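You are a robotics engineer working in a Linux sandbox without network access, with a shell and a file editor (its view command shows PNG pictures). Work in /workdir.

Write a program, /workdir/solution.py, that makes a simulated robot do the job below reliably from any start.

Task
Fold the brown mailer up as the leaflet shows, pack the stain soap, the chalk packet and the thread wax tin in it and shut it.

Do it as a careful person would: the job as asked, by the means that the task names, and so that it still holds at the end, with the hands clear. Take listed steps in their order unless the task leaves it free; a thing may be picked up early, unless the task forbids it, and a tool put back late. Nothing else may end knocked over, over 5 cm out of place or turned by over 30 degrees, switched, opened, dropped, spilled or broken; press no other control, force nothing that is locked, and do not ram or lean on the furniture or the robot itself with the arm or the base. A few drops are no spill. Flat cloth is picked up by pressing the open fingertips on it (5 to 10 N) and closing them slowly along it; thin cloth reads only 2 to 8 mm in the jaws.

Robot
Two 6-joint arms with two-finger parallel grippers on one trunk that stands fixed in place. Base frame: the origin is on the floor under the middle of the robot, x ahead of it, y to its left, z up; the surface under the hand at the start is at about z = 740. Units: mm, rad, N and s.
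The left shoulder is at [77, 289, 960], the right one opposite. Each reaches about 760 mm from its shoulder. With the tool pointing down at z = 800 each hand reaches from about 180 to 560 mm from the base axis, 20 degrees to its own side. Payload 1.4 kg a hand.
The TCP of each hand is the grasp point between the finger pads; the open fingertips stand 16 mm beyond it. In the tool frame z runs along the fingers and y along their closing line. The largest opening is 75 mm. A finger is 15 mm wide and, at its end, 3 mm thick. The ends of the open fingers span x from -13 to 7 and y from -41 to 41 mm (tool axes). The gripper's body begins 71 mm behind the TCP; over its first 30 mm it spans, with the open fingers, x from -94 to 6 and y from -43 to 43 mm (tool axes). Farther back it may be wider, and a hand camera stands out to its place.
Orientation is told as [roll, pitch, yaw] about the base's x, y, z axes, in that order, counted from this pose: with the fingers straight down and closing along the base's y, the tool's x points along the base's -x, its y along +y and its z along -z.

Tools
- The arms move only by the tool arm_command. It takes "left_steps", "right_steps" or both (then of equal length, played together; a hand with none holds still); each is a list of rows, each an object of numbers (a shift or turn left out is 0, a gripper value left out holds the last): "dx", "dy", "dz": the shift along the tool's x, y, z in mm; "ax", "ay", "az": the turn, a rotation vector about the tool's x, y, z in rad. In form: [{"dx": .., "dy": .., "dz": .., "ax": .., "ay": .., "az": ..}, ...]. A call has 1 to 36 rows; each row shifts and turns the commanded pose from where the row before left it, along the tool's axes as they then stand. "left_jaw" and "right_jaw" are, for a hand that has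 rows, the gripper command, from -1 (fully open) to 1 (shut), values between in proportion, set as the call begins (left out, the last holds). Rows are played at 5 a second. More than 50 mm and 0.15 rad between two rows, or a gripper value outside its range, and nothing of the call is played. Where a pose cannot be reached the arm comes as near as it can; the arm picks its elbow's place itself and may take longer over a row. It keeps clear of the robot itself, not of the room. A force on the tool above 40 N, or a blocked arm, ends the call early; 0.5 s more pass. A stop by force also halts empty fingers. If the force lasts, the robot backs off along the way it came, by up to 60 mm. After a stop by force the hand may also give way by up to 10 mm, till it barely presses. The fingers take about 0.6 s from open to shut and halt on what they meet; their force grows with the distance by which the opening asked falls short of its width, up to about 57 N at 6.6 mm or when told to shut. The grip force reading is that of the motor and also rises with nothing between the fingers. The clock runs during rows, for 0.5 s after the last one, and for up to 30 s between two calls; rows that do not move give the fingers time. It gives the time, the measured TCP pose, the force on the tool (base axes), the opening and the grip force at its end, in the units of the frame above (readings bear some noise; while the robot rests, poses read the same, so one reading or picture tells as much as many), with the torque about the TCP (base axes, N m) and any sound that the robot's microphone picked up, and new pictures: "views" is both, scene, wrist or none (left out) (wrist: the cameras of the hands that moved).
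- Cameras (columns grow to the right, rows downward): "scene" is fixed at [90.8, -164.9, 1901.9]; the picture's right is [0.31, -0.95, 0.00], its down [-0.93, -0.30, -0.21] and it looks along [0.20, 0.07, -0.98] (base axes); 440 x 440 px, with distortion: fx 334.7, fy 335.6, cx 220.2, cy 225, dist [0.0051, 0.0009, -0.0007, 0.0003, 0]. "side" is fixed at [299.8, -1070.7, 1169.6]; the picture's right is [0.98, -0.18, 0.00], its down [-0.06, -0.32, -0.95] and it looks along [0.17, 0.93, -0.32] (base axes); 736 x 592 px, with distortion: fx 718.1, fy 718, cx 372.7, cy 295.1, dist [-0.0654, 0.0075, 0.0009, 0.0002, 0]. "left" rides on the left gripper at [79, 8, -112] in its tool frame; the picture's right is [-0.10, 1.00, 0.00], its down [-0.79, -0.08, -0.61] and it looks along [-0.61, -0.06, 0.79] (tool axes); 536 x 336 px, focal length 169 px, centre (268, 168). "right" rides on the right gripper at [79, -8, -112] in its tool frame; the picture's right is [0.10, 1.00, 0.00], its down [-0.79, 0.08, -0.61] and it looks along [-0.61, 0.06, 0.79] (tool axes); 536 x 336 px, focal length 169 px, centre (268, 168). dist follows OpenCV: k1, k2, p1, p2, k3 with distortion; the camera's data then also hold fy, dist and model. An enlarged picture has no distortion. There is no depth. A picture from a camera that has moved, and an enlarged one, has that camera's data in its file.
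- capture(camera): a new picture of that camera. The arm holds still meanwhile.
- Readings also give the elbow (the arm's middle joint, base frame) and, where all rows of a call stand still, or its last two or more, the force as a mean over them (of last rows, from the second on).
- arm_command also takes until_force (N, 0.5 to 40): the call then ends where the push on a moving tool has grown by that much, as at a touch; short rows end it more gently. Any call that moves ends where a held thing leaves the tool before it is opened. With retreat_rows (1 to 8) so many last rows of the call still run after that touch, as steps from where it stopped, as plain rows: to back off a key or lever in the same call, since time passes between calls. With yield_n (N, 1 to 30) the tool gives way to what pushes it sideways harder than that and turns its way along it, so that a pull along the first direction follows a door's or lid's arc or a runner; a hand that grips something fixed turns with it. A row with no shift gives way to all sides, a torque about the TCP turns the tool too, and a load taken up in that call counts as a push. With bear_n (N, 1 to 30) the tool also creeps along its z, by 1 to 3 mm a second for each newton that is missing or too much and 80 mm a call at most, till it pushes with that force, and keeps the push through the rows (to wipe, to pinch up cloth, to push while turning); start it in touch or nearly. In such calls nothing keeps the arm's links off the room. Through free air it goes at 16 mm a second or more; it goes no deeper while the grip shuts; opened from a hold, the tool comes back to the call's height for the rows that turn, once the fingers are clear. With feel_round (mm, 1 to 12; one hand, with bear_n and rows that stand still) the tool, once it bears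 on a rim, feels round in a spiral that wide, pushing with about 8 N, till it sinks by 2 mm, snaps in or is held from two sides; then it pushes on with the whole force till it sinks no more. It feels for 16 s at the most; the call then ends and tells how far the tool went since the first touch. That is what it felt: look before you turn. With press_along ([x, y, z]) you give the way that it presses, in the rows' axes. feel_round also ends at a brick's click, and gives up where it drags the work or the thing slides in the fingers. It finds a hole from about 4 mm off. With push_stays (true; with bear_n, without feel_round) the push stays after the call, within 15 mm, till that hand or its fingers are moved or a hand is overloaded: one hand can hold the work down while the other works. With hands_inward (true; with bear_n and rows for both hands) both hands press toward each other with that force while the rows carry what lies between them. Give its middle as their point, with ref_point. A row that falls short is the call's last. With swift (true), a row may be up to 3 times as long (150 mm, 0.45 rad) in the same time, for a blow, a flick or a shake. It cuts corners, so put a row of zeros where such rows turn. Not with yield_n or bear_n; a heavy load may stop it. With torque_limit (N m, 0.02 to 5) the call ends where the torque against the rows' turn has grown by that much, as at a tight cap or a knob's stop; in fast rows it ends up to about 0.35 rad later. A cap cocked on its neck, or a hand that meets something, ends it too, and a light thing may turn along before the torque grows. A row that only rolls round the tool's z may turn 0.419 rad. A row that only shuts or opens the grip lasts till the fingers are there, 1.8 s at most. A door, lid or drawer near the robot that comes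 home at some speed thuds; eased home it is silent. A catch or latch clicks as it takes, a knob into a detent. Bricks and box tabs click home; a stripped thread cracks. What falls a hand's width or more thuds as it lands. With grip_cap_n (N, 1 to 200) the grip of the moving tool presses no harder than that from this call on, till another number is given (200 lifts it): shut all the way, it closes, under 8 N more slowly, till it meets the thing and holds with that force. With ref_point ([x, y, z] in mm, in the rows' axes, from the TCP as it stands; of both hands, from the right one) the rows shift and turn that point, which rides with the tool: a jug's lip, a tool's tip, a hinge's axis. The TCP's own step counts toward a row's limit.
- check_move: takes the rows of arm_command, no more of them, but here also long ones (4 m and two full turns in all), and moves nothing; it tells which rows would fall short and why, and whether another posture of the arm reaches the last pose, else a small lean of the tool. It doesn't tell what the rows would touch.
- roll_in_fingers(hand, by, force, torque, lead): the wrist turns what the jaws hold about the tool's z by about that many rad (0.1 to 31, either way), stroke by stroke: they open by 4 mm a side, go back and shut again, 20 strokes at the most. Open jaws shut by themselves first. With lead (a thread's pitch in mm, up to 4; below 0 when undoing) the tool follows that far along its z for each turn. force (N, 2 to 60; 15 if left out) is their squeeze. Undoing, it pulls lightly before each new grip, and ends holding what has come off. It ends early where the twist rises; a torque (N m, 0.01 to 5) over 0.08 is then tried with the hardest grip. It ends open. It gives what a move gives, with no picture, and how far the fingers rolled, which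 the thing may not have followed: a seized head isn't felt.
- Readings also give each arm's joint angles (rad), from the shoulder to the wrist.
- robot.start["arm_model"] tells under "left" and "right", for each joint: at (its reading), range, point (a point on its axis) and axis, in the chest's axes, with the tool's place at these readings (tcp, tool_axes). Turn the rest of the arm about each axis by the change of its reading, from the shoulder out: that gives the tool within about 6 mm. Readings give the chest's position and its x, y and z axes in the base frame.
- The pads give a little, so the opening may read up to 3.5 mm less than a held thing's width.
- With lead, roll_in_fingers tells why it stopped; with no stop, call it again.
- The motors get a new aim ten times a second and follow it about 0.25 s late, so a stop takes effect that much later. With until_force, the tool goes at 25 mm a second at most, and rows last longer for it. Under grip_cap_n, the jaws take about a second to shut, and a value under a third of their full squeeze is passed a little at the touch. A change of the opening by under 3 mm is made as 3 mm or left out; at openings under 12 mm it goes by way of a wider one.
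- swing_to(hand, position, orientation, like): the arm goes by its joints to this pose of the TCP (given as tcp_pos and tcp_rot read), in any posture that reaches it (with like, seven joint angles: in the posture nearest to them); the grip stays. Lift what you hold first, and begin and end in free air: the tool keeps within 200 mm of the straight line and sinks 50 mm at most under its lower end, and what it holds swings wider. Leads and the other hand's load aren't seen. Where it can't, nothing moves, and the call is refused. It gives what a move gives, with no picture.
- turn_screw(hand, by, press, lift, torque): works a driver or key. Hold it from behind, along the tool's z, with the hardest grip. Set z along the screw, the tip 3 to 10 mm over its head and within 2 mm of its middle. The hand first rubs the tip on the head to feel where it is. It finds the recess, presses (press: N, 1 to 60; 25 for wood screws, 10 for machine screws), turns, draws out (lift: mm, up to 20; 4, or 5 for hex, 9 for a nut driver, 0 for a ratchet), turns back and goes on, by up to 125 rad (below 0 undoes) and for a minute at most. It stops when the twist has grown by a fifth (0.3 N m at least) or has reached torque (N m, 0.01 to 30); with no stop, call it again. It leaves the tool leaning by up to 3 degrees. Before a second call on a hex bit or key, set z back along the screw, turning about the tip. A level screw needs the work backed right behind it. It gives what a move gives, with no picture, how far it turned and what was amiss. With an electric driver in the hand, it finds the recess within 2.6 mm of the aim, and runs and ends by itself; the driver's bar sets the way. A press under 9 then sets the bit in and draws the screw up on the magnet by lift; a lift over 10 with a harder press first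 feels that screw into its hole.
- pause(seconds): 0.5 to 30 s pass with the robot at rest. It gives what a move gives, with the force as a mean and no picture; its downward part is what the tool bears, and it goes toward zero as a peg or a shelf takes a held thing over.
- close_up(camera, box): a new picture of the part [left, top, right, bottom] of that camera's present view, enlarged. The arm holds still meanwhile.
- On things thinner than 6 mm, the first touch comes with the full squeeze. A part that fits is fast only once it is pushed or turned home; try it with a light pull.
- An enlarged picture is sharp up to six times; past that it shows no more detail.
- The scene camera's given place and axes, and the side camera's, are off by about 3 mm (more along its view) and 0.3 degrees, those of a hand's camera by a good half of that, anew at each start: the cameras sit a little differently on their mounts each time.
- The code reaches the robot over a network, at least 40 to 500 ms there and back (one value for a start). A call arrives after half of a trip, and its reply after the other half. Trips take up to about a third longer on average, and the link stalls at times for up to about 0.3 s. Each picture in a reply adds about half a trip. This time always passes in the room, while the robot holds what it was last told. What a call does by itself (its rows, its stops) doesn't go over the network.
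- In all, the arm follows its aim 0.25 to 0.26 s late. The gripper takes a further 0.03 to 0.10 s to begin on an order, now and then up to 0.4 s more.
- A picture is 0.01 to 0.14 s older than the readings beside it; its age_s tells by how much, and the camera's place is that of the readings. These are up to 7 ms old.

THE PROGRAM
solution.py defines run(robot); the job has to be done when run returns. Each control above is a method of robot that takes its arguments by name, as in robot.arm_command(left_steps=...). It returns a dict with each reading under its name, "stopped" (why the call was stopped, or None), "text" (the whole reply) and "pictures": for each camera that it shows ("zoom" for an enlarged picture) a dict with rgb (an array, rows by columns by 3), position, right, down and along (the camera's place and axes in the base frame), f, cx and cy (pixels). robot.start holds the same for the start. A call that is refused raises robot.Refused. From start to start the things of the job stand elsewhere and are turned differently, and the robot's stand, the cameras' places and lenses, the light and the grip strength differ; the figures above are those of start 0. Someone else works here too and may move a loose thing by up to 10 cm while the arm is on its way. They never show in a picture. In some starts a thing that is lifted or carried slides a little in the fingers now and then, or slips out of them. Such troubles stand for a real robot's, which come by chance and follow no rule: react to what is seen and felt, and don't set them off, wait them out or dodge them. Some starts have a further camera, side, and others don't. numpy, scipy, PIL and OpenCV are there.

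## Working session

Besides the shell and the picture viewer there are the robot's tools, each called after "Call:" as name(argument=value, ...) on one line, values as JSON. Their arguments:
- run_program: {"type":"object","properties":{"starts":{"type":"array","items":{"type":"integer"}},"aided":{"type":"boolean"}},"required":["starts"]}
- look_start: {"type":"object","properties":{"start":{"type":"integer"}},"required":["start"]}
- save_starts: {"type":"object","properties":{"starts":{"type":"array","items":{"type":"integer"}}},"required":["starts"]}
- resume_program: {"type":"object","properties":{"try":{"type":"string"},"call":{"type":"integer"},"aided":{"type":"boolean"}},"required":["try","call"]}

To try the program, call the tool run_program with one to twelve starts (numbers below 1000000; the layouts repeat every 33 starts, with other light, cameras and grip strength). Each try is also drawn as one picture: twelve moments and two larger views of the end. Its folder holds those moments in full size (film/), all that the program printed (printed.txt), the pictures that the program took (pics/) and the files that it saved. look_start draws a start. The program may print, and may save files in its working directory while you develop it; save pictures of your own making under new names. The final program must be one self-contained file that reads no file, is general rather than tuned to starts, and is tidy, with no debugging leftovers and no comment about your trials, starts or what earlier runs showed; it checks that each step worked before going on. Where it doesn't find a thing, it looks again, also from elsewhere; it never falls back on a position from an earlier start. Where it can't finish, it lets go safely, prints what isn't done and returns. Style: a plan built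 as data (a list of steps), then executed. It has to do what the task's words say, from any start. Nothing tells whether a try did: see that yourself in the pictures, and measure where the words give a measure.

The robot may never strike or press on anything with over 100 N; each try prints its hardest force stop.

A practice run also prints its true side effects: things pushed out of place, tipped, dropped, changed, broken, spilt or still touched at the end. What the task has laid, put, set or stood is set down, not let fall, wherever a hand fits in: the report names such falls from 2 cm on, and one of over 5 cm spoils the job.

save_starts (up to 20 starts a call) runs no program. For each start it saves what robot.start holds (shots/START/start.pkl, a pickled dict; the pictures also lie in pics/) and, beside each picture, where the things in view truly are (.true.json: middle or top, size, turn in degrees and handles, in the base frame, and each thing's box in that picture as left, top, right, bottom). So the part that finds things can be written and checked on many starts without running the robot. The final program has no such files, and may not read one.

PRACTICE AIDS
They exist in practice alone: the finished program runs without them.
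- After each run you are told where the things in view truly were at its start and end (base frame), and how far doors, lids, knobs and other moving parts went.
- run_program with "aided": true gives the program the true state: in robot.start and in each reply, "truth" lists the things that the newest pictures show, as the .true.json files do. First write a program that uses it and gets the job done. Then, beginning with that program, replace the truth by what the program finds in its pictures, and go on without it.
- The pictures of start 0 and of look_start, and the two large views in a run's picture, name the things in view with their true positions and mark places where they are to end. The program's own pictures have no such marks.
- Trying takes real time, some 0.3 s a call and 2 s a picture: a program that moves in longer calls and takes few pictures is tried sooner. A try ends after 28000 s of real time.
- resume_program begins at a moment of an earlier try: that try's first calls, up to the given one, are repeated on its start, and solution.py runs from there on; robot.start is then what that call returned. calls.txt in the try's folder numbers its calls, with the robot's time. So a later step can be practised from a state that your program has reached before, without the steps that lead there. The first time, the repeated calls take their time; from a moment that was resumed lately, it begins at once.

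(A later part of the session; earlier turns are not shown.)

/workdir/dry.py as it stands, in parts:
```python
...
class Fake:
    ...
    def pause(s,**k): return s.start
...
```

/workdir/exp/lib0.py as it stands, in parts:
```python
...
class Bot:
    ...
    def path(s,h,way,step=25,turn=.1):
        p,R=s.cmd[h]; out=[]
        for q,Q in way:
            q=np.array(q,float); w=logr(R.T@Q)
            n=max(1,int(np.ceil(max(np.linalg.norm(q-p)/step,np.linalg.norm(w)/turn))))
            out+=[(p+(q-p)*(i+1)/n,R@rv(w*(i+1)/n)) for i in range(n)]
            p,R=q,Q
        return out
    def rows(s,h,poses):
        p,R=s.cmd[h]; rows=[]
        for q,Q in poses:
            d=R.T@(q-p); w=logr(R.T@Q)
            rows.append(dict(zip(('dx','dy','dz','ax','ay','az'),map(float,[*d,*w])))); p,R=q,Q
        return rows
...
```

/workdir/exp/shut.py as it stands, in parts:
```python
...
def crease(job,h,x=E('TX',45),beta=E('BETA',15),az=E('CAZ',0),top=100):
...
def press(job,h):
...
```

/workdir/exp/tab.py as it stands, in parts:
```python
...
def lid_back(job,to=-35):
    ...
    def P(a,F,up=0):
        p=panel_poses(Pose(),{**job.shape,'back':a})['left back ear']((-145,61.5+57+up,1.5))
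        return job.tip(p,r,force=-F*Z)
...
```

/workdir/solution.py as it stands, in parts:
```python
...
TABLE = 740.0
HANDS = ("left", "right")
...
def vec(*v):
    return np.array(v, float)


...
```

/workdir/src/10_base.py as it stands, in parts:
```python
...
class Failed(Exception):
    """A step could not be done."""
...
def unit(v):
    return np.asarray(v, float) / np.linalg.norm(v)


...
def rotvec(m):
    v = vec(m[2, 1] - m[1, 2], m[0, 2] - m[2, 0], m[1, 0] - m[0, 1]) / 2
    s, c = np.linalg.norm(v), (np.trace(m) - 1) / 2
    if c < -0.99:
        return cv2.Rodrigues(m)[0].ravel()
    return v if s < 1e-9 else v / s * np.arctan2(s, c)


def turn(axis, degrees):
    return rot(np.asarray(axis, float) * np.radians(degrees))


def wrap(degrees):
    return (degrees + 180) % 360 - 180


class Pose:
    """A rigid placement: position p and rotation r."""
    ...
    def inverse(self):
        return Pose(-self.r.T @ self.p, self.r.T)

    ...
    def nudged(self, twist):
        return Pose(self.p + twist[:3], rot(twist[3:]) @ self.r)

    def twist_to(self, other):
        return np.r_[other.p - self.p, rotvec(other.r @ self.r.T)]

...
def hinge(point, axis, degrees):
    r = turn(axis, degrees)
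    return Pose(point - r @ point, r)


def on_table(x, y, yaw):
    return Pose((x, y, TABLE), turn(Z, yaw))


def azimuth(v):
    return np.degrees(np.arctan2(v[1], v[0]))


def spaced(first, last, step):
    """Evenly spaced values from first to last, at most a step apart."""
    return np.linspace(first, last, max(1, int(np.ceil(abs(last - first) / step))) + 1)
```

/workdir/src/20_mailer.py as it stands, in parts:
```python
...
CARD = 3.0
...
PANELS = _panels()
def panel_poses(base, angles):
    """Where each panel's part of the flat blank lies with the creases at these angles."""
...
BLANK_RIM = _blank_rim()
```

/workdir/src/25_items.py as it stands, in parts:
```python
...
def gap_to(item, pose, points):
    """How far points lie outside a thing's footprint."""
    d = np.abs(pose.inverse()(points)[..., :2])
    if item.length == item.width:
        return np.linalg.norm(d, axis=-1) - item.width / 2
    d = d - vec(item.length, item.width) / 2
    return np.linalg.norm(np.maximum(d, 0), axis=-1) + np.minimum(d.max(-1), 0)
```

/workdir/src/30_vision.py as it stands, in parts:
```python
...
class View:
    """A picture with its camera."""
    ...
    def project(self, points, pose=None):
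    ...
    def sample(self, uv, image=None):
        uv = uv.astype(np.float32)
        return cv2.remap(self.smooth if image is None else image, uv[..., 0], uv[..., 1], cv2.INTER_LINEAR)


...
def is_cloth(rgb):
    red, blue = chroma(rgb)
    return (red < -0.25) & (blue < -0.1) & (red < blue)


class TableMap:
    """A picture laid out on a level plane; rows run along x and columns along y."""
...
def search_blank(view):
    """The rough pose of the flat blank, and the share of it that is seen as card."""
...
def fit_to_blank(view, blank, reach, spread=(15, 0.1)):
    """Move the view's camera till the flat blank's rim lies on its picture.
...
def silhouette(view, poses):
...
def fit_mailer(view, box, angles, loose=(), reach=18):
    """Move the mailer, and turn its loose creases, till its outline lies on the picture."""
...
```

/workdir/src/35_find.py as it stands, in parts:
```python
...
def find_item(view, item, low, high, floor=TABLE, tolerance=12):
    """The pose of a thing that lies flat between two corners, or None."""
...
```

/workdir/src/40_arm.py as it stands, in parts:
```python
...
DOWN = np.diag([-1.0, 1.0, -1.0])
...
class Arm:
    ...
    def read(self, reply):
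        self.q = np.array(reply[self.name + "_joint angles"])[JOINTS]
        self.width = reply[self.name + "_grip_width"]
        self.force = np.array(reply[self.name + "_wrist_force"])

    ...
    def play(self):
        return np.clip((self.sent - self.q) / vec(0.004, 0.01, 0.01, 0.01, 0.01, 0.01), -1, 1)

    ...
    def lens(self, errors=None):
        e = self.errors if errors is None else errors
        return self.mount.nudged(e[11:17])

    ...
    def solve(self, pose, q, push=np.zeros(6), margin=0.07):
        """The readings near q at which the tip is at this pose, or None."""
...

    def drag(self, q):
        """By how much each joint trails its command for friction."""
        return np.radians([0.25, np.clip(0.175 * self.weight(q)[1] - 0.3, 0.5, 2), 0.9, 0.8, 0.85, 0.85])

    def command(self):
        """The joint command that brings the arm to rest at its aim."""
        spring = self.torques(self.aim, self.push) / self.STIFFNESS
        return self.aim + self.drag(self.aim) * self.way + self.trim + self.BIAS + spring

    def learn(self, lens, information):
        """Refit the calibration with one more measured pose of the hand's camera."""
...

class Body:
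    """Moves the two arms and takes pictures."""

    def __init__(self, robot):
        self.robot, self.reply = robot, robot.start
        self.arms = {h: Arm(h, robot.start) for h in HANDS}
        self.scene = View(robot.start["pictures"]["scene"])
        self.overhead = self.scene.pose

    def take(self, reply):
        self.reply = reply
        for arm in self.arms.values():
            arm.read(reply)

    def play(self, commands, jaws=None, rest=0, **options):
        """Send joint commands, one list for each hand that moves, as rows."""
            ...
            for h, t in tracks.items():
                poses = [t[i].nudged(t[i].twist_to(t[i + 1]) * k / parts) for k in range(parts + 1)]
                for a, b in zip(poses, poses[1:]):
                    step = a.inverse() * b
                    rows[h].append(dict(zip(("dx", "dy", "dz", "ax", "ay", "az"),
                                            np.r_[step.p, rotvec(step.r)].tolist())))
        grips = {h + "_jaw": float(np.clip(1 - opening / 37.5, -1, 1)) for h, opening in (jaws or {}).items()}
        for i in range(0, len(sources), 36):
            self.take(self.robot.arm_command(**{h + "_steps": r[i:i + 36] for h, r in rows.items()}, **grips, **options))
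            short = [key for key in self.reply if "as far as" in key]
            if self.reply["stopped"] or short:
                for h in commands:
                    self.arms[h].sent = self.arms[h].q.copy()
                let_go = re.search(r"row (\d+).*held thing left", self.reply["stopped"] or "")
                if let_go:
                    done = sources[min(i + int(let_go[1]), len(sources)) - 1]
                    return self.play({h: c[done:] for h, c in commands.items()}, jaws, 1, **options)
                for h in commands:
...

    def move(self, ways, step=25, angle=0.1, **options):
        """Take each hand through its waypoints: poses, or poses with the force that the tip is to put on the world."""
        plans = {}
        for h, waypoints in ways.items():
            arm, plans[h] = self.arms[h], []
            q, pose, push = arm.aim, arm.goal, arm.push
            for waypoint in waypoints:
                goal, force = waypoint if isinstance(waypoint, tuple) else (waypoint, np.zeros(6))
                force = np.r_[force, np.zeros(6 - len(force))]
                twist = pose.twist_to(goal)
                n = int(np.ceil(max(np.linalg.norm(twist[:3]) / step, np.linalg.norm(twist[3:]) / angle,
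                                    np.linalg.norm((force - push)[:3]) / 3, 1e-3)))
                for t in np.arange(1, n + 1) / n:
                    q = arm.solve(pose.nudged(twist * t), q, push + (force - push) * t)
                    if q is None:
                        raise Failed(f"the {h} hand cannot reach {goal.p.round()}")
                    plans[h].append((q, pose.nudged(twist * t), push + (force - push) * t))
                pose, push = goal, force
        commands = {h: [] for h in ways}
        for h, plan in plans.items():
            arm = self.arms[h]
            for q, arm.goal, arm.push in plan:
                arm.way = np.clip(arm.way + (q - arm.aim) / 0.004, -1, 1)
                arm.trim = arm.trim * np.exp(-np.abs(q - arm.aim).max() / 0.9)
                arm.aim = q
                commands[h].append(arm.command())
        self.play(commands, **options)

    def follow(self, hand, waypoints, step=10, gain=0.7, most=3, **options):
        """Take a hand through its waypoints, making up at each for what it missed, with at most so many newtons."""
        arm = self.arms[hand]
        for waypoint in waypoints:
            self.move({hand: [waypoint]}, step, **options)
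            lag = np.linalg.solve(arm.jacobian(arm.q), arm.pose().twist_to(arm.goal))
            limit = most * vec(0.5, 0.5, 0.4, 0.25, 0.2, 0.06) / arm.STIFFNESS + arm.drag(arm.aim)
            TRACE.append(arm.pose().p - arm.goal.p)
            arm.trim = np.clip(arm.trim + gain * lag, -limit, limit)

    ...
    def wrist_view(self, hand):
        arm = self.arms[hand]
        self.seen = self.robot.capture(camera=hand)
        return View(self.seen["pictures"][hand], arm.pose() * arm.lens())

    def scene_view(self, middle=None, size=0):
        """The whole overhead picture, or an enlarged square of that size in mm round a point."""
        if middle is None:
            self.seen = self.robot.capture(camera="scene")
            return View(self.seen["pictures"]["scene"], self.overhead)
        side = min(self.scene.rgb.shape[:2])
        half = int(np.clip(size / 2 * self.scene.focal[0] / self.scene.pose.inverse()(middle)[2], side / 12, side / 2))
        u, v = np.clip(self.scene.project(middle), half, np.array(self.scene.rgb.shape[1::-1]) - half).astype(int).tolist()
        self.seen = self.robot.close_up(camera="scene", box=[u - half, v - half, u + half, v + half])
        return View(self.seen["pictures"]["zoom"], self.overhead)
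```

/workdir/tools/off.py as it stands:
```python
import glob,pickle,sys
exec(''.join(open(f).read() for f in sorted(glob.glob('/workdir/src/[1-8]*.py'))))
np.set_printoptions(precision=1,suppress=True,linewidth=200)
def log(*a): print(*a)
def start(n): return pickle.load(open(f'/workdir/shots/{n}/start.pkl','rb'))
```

```bash
cd /workdir; python3 - <<'EOF'
s=open('src/40_arm.py').read()
s=s.replace('''    def drag(self, q):''','''    def slack(self, pose):
        """How many degrees the joints stay off their limits at this pose; below zero where it is out of reach."""
        q = self.solve(pose, self.zero)
        return -1 if q is None else np.degrees(min((q - self.low).min(), (self.high - q).min(), q[2] - 0.25))

    def drag(self, q):''')
a=s.index('''    def move(self, ways'''); b=s.index('''    def follow(self''')
s=s[:a]+'''    def drive(self, plans, **options):
        """Play each hand's list of (joint angles, pose, wrench)."""
        commands = {h: [] for h in plans}
        for h, plan in plans.items():
            arm = self.arms[h]
            for q, arm.goal, arm.push in plan:
                arm.way = np.clip(arm.way + (q - arm.aim) / 0.004, -1, 1)
                arm.trim = arm.trim * np.exp(-np.abs(q - arm.aim).max() / 0.9)
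                arm.aim = q
                commands[h].append(arm.command())
        self.play(commands, **options)

    def travel(self, ways, **options):
        """Take each hand by its joints through poses in free air."""
        plans = {}
        for h, waypoints in ways.items():
            arm, plans[h] = self.arms[h], []
            q = arm.aim
            for goal, _ in waypoints:
                end = arm.solve(goal, arm.zero)
                if end is None:
                    raise Failed(f"the {h} hand cannot reach {goal.p.round()}")
                n = int(np.abs(end - q).max() / 0.1) + 1
                plans[h] += [(q + (end - q) * t, goal, np.zeros(6)) for t in np.arange(1, n + 1) / n]
                q = end
        self.drive(plans, **options)

    def move(self, ways, step=25, **options):
        """Take each hand straight from waypoint to waypoint."""
        plans = {}
        for h, waypoints in ways.items():
            arm, plans[h] = self.arms[h], []
            q, pose, push = arm.aim, arm.goal, arm.push
            for goal, force in waypoints:
                twist = pose.twist_to(goal)
                n = int(np.ceil(max(np.linalg.norm(twist[:3]) / step, np.linalg.norm(twist[3:]) / 0.1,
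                                    np.linalg.norm((force - push)[:3]) / 3, 1e-3)))
                for t in np.arange(1, n + 1) / n:
                    q = arm.solve(pose.nudged(twist * t), q, push + (force - push) * t)
                    if q is None:
                        raise Failed(f"the {h} hand cannot reach {goal.p.round()}")
                    plans[h].append((q, pose.nudged(twist * t), push + (force - push) * t))
                pose, push = goal, force
        self.drive(plans, **options)

'''+s[b:]
s=s.replace("            TRACE.append(arm.pose().p - arm.goal.p)\n","")
s=s.replace('''class Body:''','''class Waypoint(namedtuple("Waypoint", "pose wrench")):
    """A pose of the fingertips, and the force and torque (N mm) that they are to put on the world there."""

    def __new__(cls, pose, force=(0, 0, 0), torque=(0, 0, 0)):
        return super().__new__(cls, pose, np.r_[force, torque].astype(float))

    def shifted(self, by):
        return Waypoint(self.pose.shifted(by))


class Body:''')
s=s.replace('''        self.robot, self.reply = robot, robot.start
''','''        self.robot = robot
''').replace('''    def take(self, reply):
        self.reply = reply
        for arm in self.arms.values():
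            arm.read(reply)

''','')
s=s.replace('''            self.take(self.robot.arm_command(**{h + "_steps": r[i:i + 36] for h, r in rows.items()}, **grips, **options))
''','''            reply = self.robot.arm_command(**{h + "_steps": r[i:i + 36] for h, r in rows.items()}, **grips, **options)
            for arm in self.arms.values():
                arm.read(reply)
''').replace('self.reply','reply')
s=s.replace('''        self.seen = self.robot.capture(camera=hand)
        return View(self.seen["pictures"][hand], arm.pose() * arm.lens())''','''        return View(self.robot.capture(camera=hand)["pictures"][hand], arm.pose() * arm.lens())''')
s=s.replace('''            self.seen = self.robot.capture(camera="scene")
            return View(self.seen["pictures"]["scene"], self.overhead)''','''            return View(self.robot.capture(camera="scene")["pictures"]["scene"], self.overhead)''')
s=s.replace('''        self.seen = self.robot.close_up(camera="scene", box=[u - half, v - half, u + half, v + half])
        return View(self.seen["pictures"]["zoom"], self.overhead)''','''        reply = self.robot.close_up(camera="scene", box=[u - half, v - half, u + half, v + half])
        return View(reply["pictures"]["zoom"], self.overhead)''')
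open('src/40_arm.py','w').write(s)
EOF
cat >> src/35_find.py <<'EOF'


class Table:
    """The cloth's extent, and how far each place is from the robot's column and from what stands at the back."""

    def __init__(self, view, blank):
        self.plan = plan = TableMap(view, TABLE, 5.0, (-100, -800), (1100, 800))
        cloth = is_cloth(plan.rgb) & plan.seen
        xs, ys = plan.points[cloth.sum(1) > 25, 0, 0], plan.points[0, cloth.sum(0) > 25, 1]
        if not (len(xs) and len(ys)):
            raise Failed("the table is not in the picture")
        self.low, self.high = vec(xs[0], ys[0]), vec(xs[-1], ys[-1])
        card = plan.sample_mask(view, silhouette(view, panel_poses(blank, {})), 4)
        behind = (plan.points[..., 0] > self.low[0] + 330) & (self.inset(plan.points) > 10)
        taken = cv2.morphologyEx((plan.seen & behind & ~cloth & ~card).astype(np.uint8), cv2.MORPH_OPEN, np.ones((4, 4)))
        _, labels, stats, _ = cv2.connectedComponentsWithStats(taken)
        taken = (taken > 0) & (stats[labels, cv2.CC_STAT_AREA] * plan.cell ** 2 > 6000)
        taken |= np.linalg.norm(plan.points[..., :2], axis=-1) < 100
        self.distances = cv2.distanceTransform((~taken).astype(np.uint8), cv2.DIST_L2, 5) * plan.cell

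    def inset(self, points):
        """How far points lie inside the table's edges."""
        return np.minimum(points[..., :2] - self.low, self.high - points[..., :2]).min(-1)

    def room(self, points):
        cells = np.clip(np.round(self.plan.cells(points)), 0, np.array(self.distances.shape[::-1]) - 1).astype(int)
        return self.distances[cells[..., 1], cells[..., 0]]
EOF
python3 - <<'EOF'
s=open('/workdir/src/35_find.py').read()
s=s.replace("card = plan.sample_mask(view, silhouette(view, panel_poses(blank, {})), 4)","card = cv2.dilate(view.sample(view.project(plan.points), silhouette(view, panel_poses(blank, {}))), np.ones((7, 7))) > 0")
open('/workdir/src/35_find.py','w').write(s)
EOF
cat > src/50_job.py <<'EOF'


# ---------------------------------------------------------------- ways to hold the hands

def facing(yaw, lean=0, towards=0):
    """A tool orientation: fingers down and turned by yaw, then leant so that the tips lead towards an azimuth."""
    return turn(turn(Z, towards) @ -Y, lean) @ turn(Z, yaw) @ DOWN


def pointing(lean_x, lean_y, camera):
    """A tool orientation whose tips lead by these angles along x and y, with the hand's camera towards a direction."""
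    z = unit((np.tan(np.radians(lean_x)), np.tan(np.radians(lean_y)), -1))
    y = unit(np.cross(z, camera))
    return np.c_[np.cross(y, z), y, z]


def side(hand):
    """The sign of the mailer's x on a hand's side, once the mailer faces the robot."""
    return 1 if hand == "right" else -1


def other(hand):
    return HANDS[hand == "left"]


def leaning(hand, outward, backward, camera=-90):
    """`pointing` as the right hand would, with the camera towards an azimuth; the left hand's is the mirror image."""
    return pointing(side(hand) * outward, backward, turn(Z, camera) @ X * (side(hand), 1, 1))


def from_shoulder(hand, points):
    return np.asarray(points)[..., :2] - (60, -300 * side(hand))


def natural(hand, point):
    """The pose in which a hand reaches a point most easily."""
    out = from_shoulder(hand, point)
    return Pose(point, facing(azimuth(out), max(20, (np.linalg.norm(out) - 440) / 4.5), azimuth(out)))


def along(value, table):
    """Interpolates the row of a table whose first column has this value."""
    table = np.array(table, float)
    return [np.interp(value, table[:, 0], column) for column in table.T[1:]]


# ---------------------------------------------------------------- where the mailer goes

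MIDDLE = vec(0, 55, 0)


def _press_spots():
    polygons = [np.array(p[3], np.float32) for p in PANELS.values()]
    return np.array([(x, y, CARD) for x in range(-225, 226, 15) for y in range(-112, 300, 15)
                     if max(cv2.pointPolygonTest(g, (x, y), True) for g in polygons) > 14])


PRESS_SPOTS = _press_spots()


def slide_path(start, goal, turning):
    """Poses of the blank while it turns about its middle and that middle goes straight."""
    a, b = start(MIDDLE), goal(MIDDLE)
    n = int(max(abs(turning) / 4, np.linalg.norm(b - a) / 10)) + 1
    return [on_table(*(a + (b - a) * t)[:2], start.yaw + turning * t) * Pose(-MIDDLE) for t in np.arange(n + 1) / n]


def crowding(table, poses):
    """A cost that grows as the flat blank comes near other things."""
    rims = np.array([pose(BLANK_RIM[0][::4]) for pose in poses])
    return (np.maximum(0, 40 - table.room(rims).min(1)) ** 2).sum()


def raising_place(table):
    """Where the blank lies while its front and back walls are raised: askew, so that each hand reaches one of them."""
    x = max(378, min(table.low[0] + 105, 435))
    places = {(dx, dy): on_table(x - dx, dy - 20, -28) for dx, dy in product(range(0, 41, 10), range(0, 61, 10))}
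    return places[min(places, key=lambda d: np.hypot(*d) + crowding(table, [places[d]]))]


def working_place(table):
    """Where the mailer stands for the rest of the job: square in front of the robot."""
    return on_table(np.interp(table.low[0], (150, 200, 310, 350), (375, 395, 395, 425)), 0, -90)


def plan_slide(table, start, goal):
    """The blank's best path from start to goal, straight or by way of a place with room to turn."""
    short = wrap(goal.yaw - start.yaw)
    paths = []
    for turning in [short] + [short - 360 * np.sign(short)] * (abs(short) > 100):
        paths.append(slide_path(start, goal, turning))
        for x, y, share in product(range(0, 81, 40), range(-40, 121, 40), (0, 0.5)):
            via = on_table(max(350, table.low[0] + 110) + x, y, start.yaw + share * turning) * Pose(-MIDDLE)
            paths.append(slide_path(start, via, share * turning) + slide_path(via, goal, (1 - share) * turning)[1:])
    return min(paths, key=lambda path: crowding(table, path) + 30 * len(path))


# ---------------------------------------------------------------- the job

class Work:
    """What is known of the scene, and the moves that all steps share. Points are in the mailer's frame."""

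    PARK = (250, 400, 950)
    ASIDE = (170, 520, 990)

    def __init__(self, robot):
        self.body = Body(robot)
        self.arms = self.body.arms
        self.box, self.table = None, None
        self.shape = dict.fromkeys(PANELS, 0)
        self.places = {}

    def park(self, hands=HANDS, place=PARK):
        points = {h: vec(*place) * (1, -side(h), 1) for h in hands}
        ways = {h: [Waypoint(Pose(p, facing(azimuth(from_shoulder(h, p)) / 2)))] for h, p in points.items()
                if np.linalg.norm(self.arms[h].goal.p - p) > 1}
        if ways:
            self.body.travel(ways)

    def look(self, *loose):
        """Find the mailer, and the angles of some creases, from above."""
        self.park()
        view = self.body.scene_view(self.box((0, 50, 30)), 620)
        self.box, self.shape, share = fit_mailer(view, self.box, self.shape, loose, 40)
        return view

    def tip(self, point, r, finger=(0, 0, 0), force=(0, 0, 0)):
        """The waypoint that puts a point of the fingers at a point with a force."""
        pose, force = self.box * Pose(point, r) * Pose(-np.asarray(finger)), self.box.r @ force
        return Waypoint(pose, force, np.cross(pose.r @ finger, force))

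    def panel(self, name, angles={}):
        return panel_poses(Pose(), {**self.shape, **angles})[name]

    def against(self, name, spot, angles, r, finger=(0, 0, 0), across=0, inward=0):
        """The waypoint that pushes a spot of a panel's outer face, across the panel and towards its crease."""
        pose = self.panel(name, angles)
        point = pose(spot)
        point[2] = max(point[2], 0)
        return self.tip(point, r, finger, pose.r @ (across * Z + inward * np.cross(PANELS[name][2], Z)))

    def where(self, hand, finger=(0, 0, 0)):
        return self.box.inverse()(self.arms[hand].pose()(finger))

    def hold(self, hand, point, r, force=22):
        """Press a flat panel on the table with shut fingertips."""
        point = vec(*point, CARD)
        self.body.travel({hand: [self.tip(point - 90 * r[:, 2] + 30 * Z, r)]}, jaws={hand: 0})
        self.body.move({hand: [self.tip(point + 20 * Z, r), self.tip(point + 4 * Z, r),
                               self.tip(point, r, force=-force * Z)]}, step=15)

    def pinch_front(self, hand, force):
        """Take the front wall between the fingers, set it upright and press the mailer on the table by it."""
        s = side(hand)
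        spot, r = self.panel("front", {"front": 87})((58 * s, -104, 1.5)), leaning(hand, -24, 3, 0)
        self.body.travel({hand: [self.tip(spot + (120 * s, -15, 110), r), self.tip(spot - 70 * r[:, 2], r)]}, jaws={hand: 44})
        self.body.follow(hand, [self.tip(spot - back * r[:, 2], r) for back in (40, 15, 0)])
        self.body.grip(hand, 0)
        if not 0.8 < self.arms[hand].width < 6:
            raise Failed("the front wall is not between the fingers")
        self.body.move({hand: [self.tip(spot, r, force=-force * Z)]})
        self.shape["front"] = 87

    def withdraw(self, hand, by=90, opening=None):
        """Take the load off, open the fingers if told to, and draw back along them."""
        rest = Waypoint(self.arms[hand].goal)
        if opening:
            self.body.move({hand: [rest]}, step=5)
            self.body.grip(hand, opening, grip_cap_n=200)
        self.body.move({hand: [rest, rest.shifted(12 * Z), rest.shifted(12 * Z - by * rest.pose.r[:, 2])]})

    def catch(self, hand, edge, inward, r, finger):
        """Set a fingertip on the table outside a flat panel's edge and slide it in; whether it met the edge."""
        edge = vec(*edge, 0)
        for gap in (5, 8, 11):
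            start = edge - gap * inward
            self.body.move({hand: [self.tip(start + 25 * Z, r, finger), self.tip(start + 8 * Z, r, finger)]}, step=15)
            self.body.move({hand: [self.tip(start, r, finger), self.tip(start, r, finger, -4 * Z)]}, step=3)
            landed = self.where(hand, finger)
            goal = landed + inward * ((edge - landed) @ inward)
            self.body.move({hand: [self.tip(landed, r, finger, 1.5 * inward - 4 * Z),
                                   self.tip(goal, r, finger, 3 * inward - 4 * Z),
                                   self.tip(goal, r, finger, 5 * inward - 4 * Z)]}, step=2, rest=1)
            caught = self.where(hand, finger)
            if (edge - landed) @ inward > -1 and (caught - edge) @ inward < 6 and caught[2] - landed[2] < 2:
                return True
            self.body.move({hand: [self.tip(caught - 12 * inward + 3 * Z, r, finger)]})
        return False


# ---- getting ready

SIGHTS = [(330, 200, 900, 0, 10, -30), (360, 120, 830, -70, 10, -60), (300, 90, 850, -120, 25, -90),
          (400, 60, 820, 20, 35, 0), (380, 0, 830, -40, 35, -100), (280, 60, 820, 40, 5, 0),
          (380, 180, 810, -20, 25, -120)]
CLOSE_SIGHTS = [(400, 150, 800, -10, 45, -85), (400, 20, 810, 80, 25, -40), (440, 90, 830, -90, 30, -30),
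                (360, 60, 800, -25, 45, -35)]


def survey(work):
    """Find the blank and the table, and correct the overhead camera's pose by the blank."""
    work.park(place=Work.ASIDE)
    whole = work.body.scene_view()
    rough, share = search_blank(whole)
    if share < 0.6:
        raise Failed("the blank is not in the picture")
    view = work.body.scene_view(rough((0, 90, 0)), 640)
    given = view.pose = work.body.scene.pose
    fit_to_blank(view, rough, 12)
    seen = given * view.pose.inverse() * rough
    middle = seen(MIDDLE)
    middle = given.p + (middle - given.p) * (TABLE - given.p[2]) / (middle[2] - given.p[2])
    work.box = on_table(*middle[:2], seen.yaw) * Pose(-MIDDLE)
    view.pose = given
    fit_to_blank(view, work.box, 5, (4, 0.005))
    whole.pose = work.body.overhead = view.pose
    work.table = Table(whole, work.box)


def calibrate(work, hand, sights):
    """Learn where a hand truly is from its camera's pictures of the flat blank."""
    arm, s, before = work.arms[hand], -side(hand), work.box
    known, errors = list(arm.sightings), arm.errors
    for x, y, z, yaw, lean, towards in sights:
        work.body.travel({hand: [Waypoint(Pose((x, s * y, z), facing(s * yaw, lean, s * towards)))]}, rest=2)
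        view = work.body.wrist_view(hand)
        agree, information = fit_to_blank(view, work.box, 25 if len(arm.sightings) < 3 else 12)
        if agree > 50:
            arm.learn(view.pose, information)
    work.look()
    if np.abs(work.box(BLANK_RIM[0]) - before(BLANK_RIM[0])).max() > 5:
        arm.sightings, arm.errors = known, errors
        raise Failed("the blank moved while it served as the reference")
    if len(arm.sightings) < 3:
        raise Failed(f"the {hand} hand's camera does not see the blank")


def slide_stroke(work, path):
    """Press on the flat blank with both hands and take it as far along a path as they reach."""
    tracks = np.array([pose(PRESS_SPOTS) for pose in path])
    room = {}
    for h in HANDS:
        out = np.linalg.norm(from_shoulder(h, tracks), axis=-1)
        room[h] = np.minimum.reduce([590 - out, out - 250, tracks[..., 0] - max(work.table.low[0] + 25, 285)])
    apart = np.linalg.norm(PRESS_SPOTS[:, None] - PRESS_SPOTS, axis=-1) - 200
    across = tracks[:, :, None, 1] - tracks[:, None, :, 1] - 180
    margin = np.minimum(np.minimum(room["left"][:, :, None], room["right"][:, None]), np.minimum(apart, across))
    margin = np.minimum.accumulate(margin)
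    last = int((margin.max((1, 2)) >= 0).sum()) - 1
    if last < 1:
        raise Failed("the blank is out of reach")
    ways = {h: tracks[:last + 1, i] for h, i in zip(HANDS, np.unravel_index(margin[last].argmax(), apart.shape))}

    def at(hand, point, height=0, force=(0, 0, 0)):
        return Waypoint(natural(hand, point).shifted(height * Z), force)

    work.body.travel({h: [at(h, w[0], 60)] for h, w in ways.items()}, jaws=dict.fromkeys(HANDS, 0))
    work.body.move({h: [at(h, w[0], 10), at(h, w[0], 0, -10 * Z)] for h, w in ways.items()}, step=12)
    work.body.move({h: [at(h, p, 0, 5 * unit(d) - 10 * Z) for p, d in zip(w, np.gradient(w, axis=0))]
                    for h, w in ways.items()}, step=40)
    work.body.move({h: [at(h, w[-1], 0, -8 * Z), at(h, w[-1], 5), at(h, w[-1], 60)] for h, w in ways.items()})
    work.box = path[last]


def slide_blank(work):
    goal = raising_place(work.table)
    for _ in range(8):
        if np.linalg.norm(work.box.p - goal.p) < 15 and abs(wrap(work.box.yaw - goal.yaw)) < 4:
            return
        slide_stroke(work, plan_slide(work.table, work.box, goal))
        work.look()
    raise Failed("the blank does not slide into place")
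EOF
cat > src/60_items.py <<'EOF'


# ---- handling the things

def spot_item(work, item):
    """Find a thing on the table from above, with the hands moved if they may hide it."""
    low, high = work.table.low, work.table.high
    for place in (Work.PARK, Work.ASIDE, (330, 170, 950)):
        work.park(place=place)
        pose = find_item(work.body.scene_view(), item, low, high, tolerance=16)
        if pose:
            work.park()
            closer = find_item(work.body.scene_view(pose.p, 200), item, pose.p[:2] - 80, pose.p[:2] + 80)
            work.places[item] = closer or pose
            return work.places[item]
    raise Failed(f"the {item.name} is not to be seen")


def hand_for(pose):
    return "left" if pose.p[1] > 0 else "right"


def hover(grasp):
    return Waypoint(grasp.shifted(45 * Z - 55 * grasp.r[:, 2]))


def plan_grasp(work, item, pose, packing):
    """The grasp across a thing's width: at its packing lean, or at any lean and a little askew. None if there is none."""
    hand = hand_for(pose)
    arm, outward = work.arms[hand], azimuth(from_shoulder(hand, pose.p))
    if item.length == item.width:
        choices = [(abs(off) / 3, outward + off, 0) for off in (0, 30, -30, 60, -60)]
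    else:
        quarters = (0, 180, 90, 270) if item.length < 60 and not packing else (0, 180)
        choices = [(abs(wrap(pose.yaw + quarter - outward)) / 10 + abs(skew), pose.yaw + quarter + skew, skew)
                   for quarter, skew in product(quarters, (0,) if packing else (0, 10, -10, 18, -18))]
    leans = [item.lean] if packing else [item.lean, 10, 20, 30, 41]
    for _, yaw, _, lean in sorted((cost + abs(lean - item.lean) / 8, yaw, skew, lean)
                                  for (cost, yaw, skew), lean in product(choices, leans)):
        grasp = Pose(pose.p + 6 * Z, facing(yaw, lean, yaw))
        fingers = grasp([(x, y, 0) for x in (-12, 6) for y in (-44, 44)])
        if all(gap_to(i, p, fingers).min() > 3 for i, p in work.places.items() if i != item) \
                and min(arm.slack(grasp), arm.slack(hover(grasp).pose)) > 8:
            return grasp
    return None


def pick(work, item, packing):
    """Take a thing after a last look through the hand's camera. Returns the hand and its pose in the thing's frame."""
    pose = work.places[item]
    hand = hand_for(pose)
    for _ in range(3):
        grasp = plan_grasp(work, item, pose, packing)
        if grasp is None or hand_for(pose) != hand:
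            break
        work.body.travel({hand: [hover(grasp)]}, jaws={hand: 75}, rest=1)
        seen = find_item(work.body.wrist_view(hand), item, pose.p[:2] - 160, pose.p[:2] + 160, tolerance=16)
        if seen is None:
            break
        pose = work.places[item] = seen
        better = plan_grasp(work, item, pose, packing)
        if better and np.linalg.norm(better.p - grasp.p) < 20 and np.linalg.norm(rotvec(better.r @ grasp.r.T)) < 0.3:
            work.body.follow(hand, [Waypoint(better.shifted(h * Z - b * better.r[:, 2]))
                                    for h, b in ((35, 20), (28, 5), (18, 0), (8, 0), (0, 0))])
            work.body.grip(hand, 0, rest=6, grip_cap_n=25)
            check_held(work, hand, item)
            if item.length == item.width or abs(np.cos(np.radians(pose.yaw - azimuth(-better.r[:, 0])))) < 0.99:
                pose = on_table(*pose.p[:2], azimuth(-better.r[:, 0]))
            return hand, Pose(6 * Z, facing(0, np.degrees(np.arccos(-better.r[2, 2]))))
    raise Failed(f"the {item.name} is not where a hand can take it")


def check_held(work, hand, item):
    if not item.width - 6 < work.arms[hand].width < item.width + 20:
        raise Failed(f"the {item.name} is not between the fingers")


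def carry(work, hand, item, waypoints, step=25):
    for waypoint in waypoints:
        work.body.move({hand: [waypoint]}, step)
        check_held(work, hand, item)


def drag(work, item):
    """Draw a thing that is too far off for a grasp towards the shoulder, with the fingertips on its top."""
    pose = work.places[item]
    hand = hand_for(pose)
    out = vec(*unit(from_shoulder(hand, pose.p)), 0)
    start = pose.p + item.height * Z - 8 * out
    r = facing(azimuth(out), min(50, 6 + (np.linalg.norm(from_shoulder(hand, start)) - 440) / 5), azimuth(out))
    work.body.travel({hand: [Waypoint(Pose(start + 30 * Z - 60 * r[:, 2], r))]}, jaws={hand: 20})
    work.body.follow(hand, [Waypoint(Pose(start + h * Z - b * r[:, 2], r)) for h, b in ((20, 20), (12, 5), (6, 0))])
    work.body.move({hand: [Waypoint(Pose(start, r), -5 * Z), Waypoint(Pose(start - 120 * out, r), -5 * Z - 3 * out)]}, 8)
    work.withdraw(hand, 60)


def swept_points(work):
    """Points of the table that the mailer will pass over or stand on."""
    first, second = raising_place(work.table), working_place(work.table)
    poses = [second]
    if not any(work.shape.values()):
        poses += plan_slide(work.table, work.box, first)[::2] + slide_path(first, second, second.yaw - first.yaw)[::2]
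    return np.concatenate([pose(np.r_[BLANK_RIM[0][::5], PRESS_SPOTS[::4]]) for pose in poses])


def waiting_place(work, item, hand, grip, swept):
    """A free place for a thing, where the hand that holds it can put it down and later take it for packing."""
    spots = np.array([(x, -side(hand) * y, TABLE) for x, y in product(range(230, 560, 15), range(290, 560, 15))])
    gaps = [np.linalg.norm(spots[:, None] - swept, axis=-1).min(1) - 75, work.table.room(spots) - 130,
            work.table.inset(spots) - 55, spots[:, 0] - work.table.low[0] - 85]
    gaps += [np.linalg.norm(spots - pose.p, axis=1) - 105 for i, pose in work.places.items() if i != item]
    merit = np.minimum(np.min(gaps, 0), 15) - np.abs(np.linalg.norm(from_shoulder(hand, spots), axis=1) - 350) / 30 \
        - np.linalg.norm(spots - work.places[item].p, axis=1) / 60
    for spot in spots[np.argsort(-merit)[:40]]:
        pose = on_table(*spot[:2], azimuth(from_shoulder(hand, spot)))
        if work.arms[hand].slack(pose * grip) > 10:
            return pose
    raise Failed(f"there is no free place for the {item.name}")


def set_aside(work, item, swept=None):
    """See to it that a thing lies clear of the mailer's ways, where it can be taken for packing."""
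    swept = swept_points(work) if swept is None else swept
    for _ in range(4):
        pose = spot_item(work, item)
        if gap_to(item, pose, swept).min() > 40 and plan_grasp(work, item, pose, True):
            return
        if plan_grasp(work, item, pose, False) is None:
            drag(work, item)
            continue
        hand, grip = pick(work, item, False)
        place = waiting_place(work, item, hand, grip, swept)
        down, held = Waypoint(place * grip), work.arms[hand].goal
        carry(work, hand, item, [Waypoint(held.shifted(24 * Z - 8 * held.r[:, 2])), down.shifted(28 * Z)])
        carry(work, hand, item, [down.shifted(6 * Z), Waypoint(down.pose, -3 * Z)], 6)
        work.withdraw(hand, 70, 75)
    raise Failed(f"the {item.name} does not get to a free place")


def clear_table(work):
    for item in ITEMS:
        spot_item(work, item)
    swept = swept_points(work)
    for item in sorted(ITEMS, key=lambda i: np.linalg.norm(from_shoulder(hand_for(work.places[i]), work.places[i].p))):
        set_aside(work, item, swept)
    work.look()


def pack(work, item):
    """Set a thing on the mailer's floor; next to a side wall it goes down on its inner edge first."""
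    set_aside(work, item, work.box(BLANK_RIM[0][:1] * 0))
    hand, grip = pick(work, item, True)
    s, held = side(hand), work.arms[hand].goal
    flat = Pose((*item.spot, CARD), turn(Z, 90))
    down = Waypoint(work.box * hinge(flat.p + np.sign(item.roll) * item.width / 2 * X, Y, item.roll) * flat * grip)
    beside = Waypoint(work.box * Pose((215 * s, -45, 95), turn(Z, 90)) * grip)
    above = Waypoint(work.box * Pose((item.spot[0] + 0 * s, min(item.spot[1], -15), 95), turn(Z, 90)) * grip)
    carry(work, hand, item, [Waypoint(held.shifted(24 * Z)), beside, above, down.shifted(80 * Z)])
    work.body.follow(hand, [down.shifted(h * Z) for h in (65, 50, 36, 26, 14, 5)])
    check_held(work, hand, item)
    work.body.move({hand: [Waypoint(down.pose, -3 * Z)]}, 3, rest=1)
    work.body.move({hand: [down]})
    work.body.grip(hand, item.width + 10, grip_cap_n=200)
    work.body.move({hand: [down.shifted(25 * Z), down.shifted(90 * Z), above, beside]}, 15)
    del work.places[item]
    work.look("lid")
EOF
cat > src/70_fold.py <<'EOF'


# ---- folding. A crease keeps about six tenths of the angle that it is bent to, so each is bent well beyond its aim.

def fold_front(work):
    """Lift the front wall by its edge, get a fingertip under it and bend it far over."""
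    body, hand, x, finger = work.body, "right", 42, vec(0, -15, 0)
    work.hold("left", (-12, 28), pointing(14, -25, -X), 25)
    steep, slant = pointing(-5, 6, -X), pointing(-8, 25, -X)

    def edge(angle, across, inward, off=0):
        return work.against("front", (x, -132 - off, 0), {"front": angle}, steep, finger, across, inward)

    def face(angle, across=0, inward=0):
        depth, bend = np.interp(angle, (60, 90), (8, 14)), np.radians(min(angle - 65, 0))
        spot = (x, depth * np.cos(bend) - 130.5, depth * np.sin(bend))
        return work.against("front", spot, {"front": angle}, slant, finger, across, inward)

    body.travel({hand: [work.tip((x, -145, 80), steep, finger)]}, jaws={hand: 30})
    if work.catch(hand, (x, -130.5), Y, steep, finger):
        body.move({hand: [work.tip((x, -131, 0), steep, finger, (0, 9, -4))]})
        body.move({hand: [edge(4, 2, 9), edge(14, 3, 9), edge(30, 4, 7)]}, 2)
        body.move({hand: [edge(30, 0, 0), edge(5, 0, 0, 10)]}, 8)
    body.move({hand: [work.tip((x, -138, 0), slant, finger, -2 * Z), face(6, 0, 1), face(8, 1.5, 5), face(20, 4, 5),
                      face(35, 4.5, 3)]}, 3)
    body.move({hand: [face(a, 4.3, 2.5) for a in range(48, 149, 10)]}, 8)
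    body.robot.pause(seconds=15)
    body.move({hand: [face(a) for a in range(140, 59, -10)]}, 10)
    work.shape["front"] = 83
    for h in (hand, "left"):
        work.withdraw(h)
    work.look("front")


def raise_back(work):
    """Lift the tuck's edge, get a fingertip under it and raise tuck, lid and back wall together."""
    body, hand, x, finger, steep = work.body, "left", -10, vec(5, 20, 0), pointing(28, -10, -X)

    def edge(back, lid, across, inward, off=0):
        angles = {"back": back, "lid": lid, "tuck": min(lid / 3, 6)}
        return work.against("tuck", (x, 313 + off, 0), angles, steep, finger, across, inward)

    def slant(back):
        return pointing(*along(back, [(0, 28, -30), (40, 27, -30), (80, 25, -35), (140, 25, -15)]), -X)

    def face(back, across=0, inward=0, depth=32):
        angles = {"back": back, "lid": np.interp(back, (0, 14, 26, 40, 140), (10, 25, 40, 45, 46)), "tuck": 3}
        bend = np.radians(min(sum(angles.values()) - 60, 0))
        spot = (x, 313 - depth * np.cos(bend), depth * np.sin(bend))
        return work.against("tuck", spot, angles, slant(back), finger, across, inward)

    body.travel({hand: [work.tip((x, 335, 80), steep, finger)]}, jaws={hand: 40})
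    work.hold("right", (0, -12), pointing(0, 25, -Y), 25)
    if work.catch(hand, (x, 313), -Y, steep, finger):
        body.move({hand: [edge(0, 0, -4, 8), edge(0, 0, -1, 8)]})
        body.move({hand: [edge(*row) for row in ((1, 1, 0.5, 7), (3, 3, 1, 7), (6, 6, 1.2, 7), (10, 11, 1.5, 7),
                                                 (12, 15, 1.3, 6.5), (11, 27, 1.3, 6.5), (10, 38, 1.3, 6.5))]}, 5)
        body.move({hand: [edge(10, 38, 0, 2), edge(6, 28, 0, 1, 3), edge(2, 16, 0, 0, 8), edge(0, 4, 0, 0, 15)]}, 10)
    work.shape["lid"] = 10
    work.withdraw("right")
    work.hold("right", (215, 0), pointing(0, 32, -Y))
    body.move({hand: [work.tip((x, 325, 5), slant(0), finger), work.tip((x, 300, 3), slant(0), finger, -2 * Y)]}, 8)
    body.move({hand: [face(a, 1.3, np.interp(a, (2, 20), (2, 0.3))) for a in (2, *range(5, 41, 5))]}, 10)
    body.move({hand: [face(a, 1.3, 0.3) for a in range(45, 101, 5)]}, 15)
    body.move({hand: [face(a) for a in range(95, 34, -10)] + [face(35, depth=-25), face(30, depth=-45)]})
    work.shape.update(back=46, lid=22, tuck=1)
    body.travel({hand: [work.tip((-120, 320, 190), pointing(20, -20, -X))]})
    work.withdraw("right")
    work.look("back")


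def fold_back(work):
    """Bend the raised back wall far over, pushing on the lid just above it."""
    body, hand, first = work.body, "left", work.shape["back"]

    def face(back, across=0, inward=0, off=2, height=38):
        r = pointing(*along(back, [(45, 38, -62), (145, 20, -15)]), -X)
        return work.against("lid", (20, 130 + height, -off), {"back": back, "lid": 22}, r, across=across, inward=inward)

    work.hold("right", (215, 0), pointing(0, 32, -Y))
    body.travel({hand: [work.tip((-120, 320, 190), pointing(20, -20, -X)), work.tip((0, 290, 140), pointing(33, -40, -X))]},
                jaws={hand: 0})
    body.move({hand: [face(first - 10, off=30, height=50), face(first - 8, off=10)]}, 30)
    body.move({hand: [face(a, np.interp(a - first, (0, 40), (0.5, 2.7)), 1) for a in spaced(first, 152, 10)]}, 10)
    body.robot.pause(seconds=15)
    body.move({hand: [face(a) for a in range(145, 64, -10)]
               + [face(65, off=30, height=40), work.tip((-20, 220, 140), pointing(33, -35, -X))]}, 20)
    work.shape.update(back=83, lid=24)
    body.travel({hand: [work.tip((-200, 260, 200), pointing(10, -5, -X))]})
    work.withdraw("right")
    work.look("front", "back", "lid")


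def place_mailer(work):
    """Take the mailer by its front wall and slide it to where it faces the robot."""
    body, hand, goal = work.body, "left", working_place(work.table)
    spot, r = work.panel("front")((-45, -100, 1.5)), pointing(12, 90 - work.shape["front"], -X)
    body.travel({hand: [work.tip((-220, -20, 200), r), work.tip(spot - 90 * r[:, 2], r)]}, jaws={hand: 44})
    body.follow(hand, [work.tip(spot - back * r[:, 2], r) for back in (45, 15, 0)], 15)
    body.grip(hand, 0, rest=5, grip_cap_n=25)
    if not 0.8 < work.arms[hand].width < 6:
        raise Failed("the front wall is not between the fingers")
    waypoints = []
    for work.box in slide_path(work.box, goal, wrap(goal.yaw - work.box.yaw)):
        waypoints.append(work.tip(spot, r, force=-2 * Z))
    body.move({hand: waypoints}, 12)
    work.withdraw(hand, 80, 44)
    work.look("front", "back", "lid")
    if np.linalg.norm(work.box.p - goal.p) > 25 or abs(wrap(work.box.yaw - goal.yaw)) > 6:
        raise Failed("the mailer does not face the robot")


# an ear's angle, and the hand's lean and camera for it
EAR_HANDS = {"back": [(-6, -48, -2, -80), (35, -48, 15, -105), (80, -46, 32, -130), (145, -45, 40, -150)],
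             "front": [(-6, -28, 24, -160), (35, -30, 22, -165), (80, -35, 12, -160), (145, -42, 2, -168)]}


def fold_ear(work, hand, wall):
    """Sweep an ear in, pushing low down so that its wall is not tipped."""
    body, s, name = work.body, side(hand), f"{hand} {wall} ear"
    spot = (144 * s, 75.5) if wall == "back" else (147 * s, -75.5)

    def face(angle, across=0, off=6):
        return work.against(name, (*spot, -off), {name: angle}, leaning(hand, *along(angle, EAR_HANDS[wall])), across=across)

    first = work.shape[name]
    start = face(first, off=20)
    body.move({hand: [start.shifted(work.box.r @ (50 * s, 0, 25))]}, 40, jaws={hand: 0})
    body.follow(hand, [start, face(first, off=13), face(first, 0.3)]
                + [face(a, np.interp(a, (40, 110), (1.2, 1.6))) for a in spaced(first + 12, 150, 10.5)])
    end = face(75, off=22)
    body.move({hand: [face(a) for a in range(150, 79, -10)] + [end, end.shifted(-50 * end.pose.r[:, 2])]}, 15)
    work.shape[name] = 82


def fold_ears(work, hand):
    s, holder = side(hand), other(hand)
    work.hold(holder, (-155 * s, -10), leaning(hand, 31, 7, -60))
    for wall, gate in (("back", work.tip((260 * s, -20, 120), leaning(hand, -40, 0))),
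                       ("front", work.tip((200 * s, -90, 120), leaning(hand, -25, 22, -150)))):
        work.body.travel({hand: [gate]}, jaws={hand: 0})
        fold_ear(work, hand, wall)
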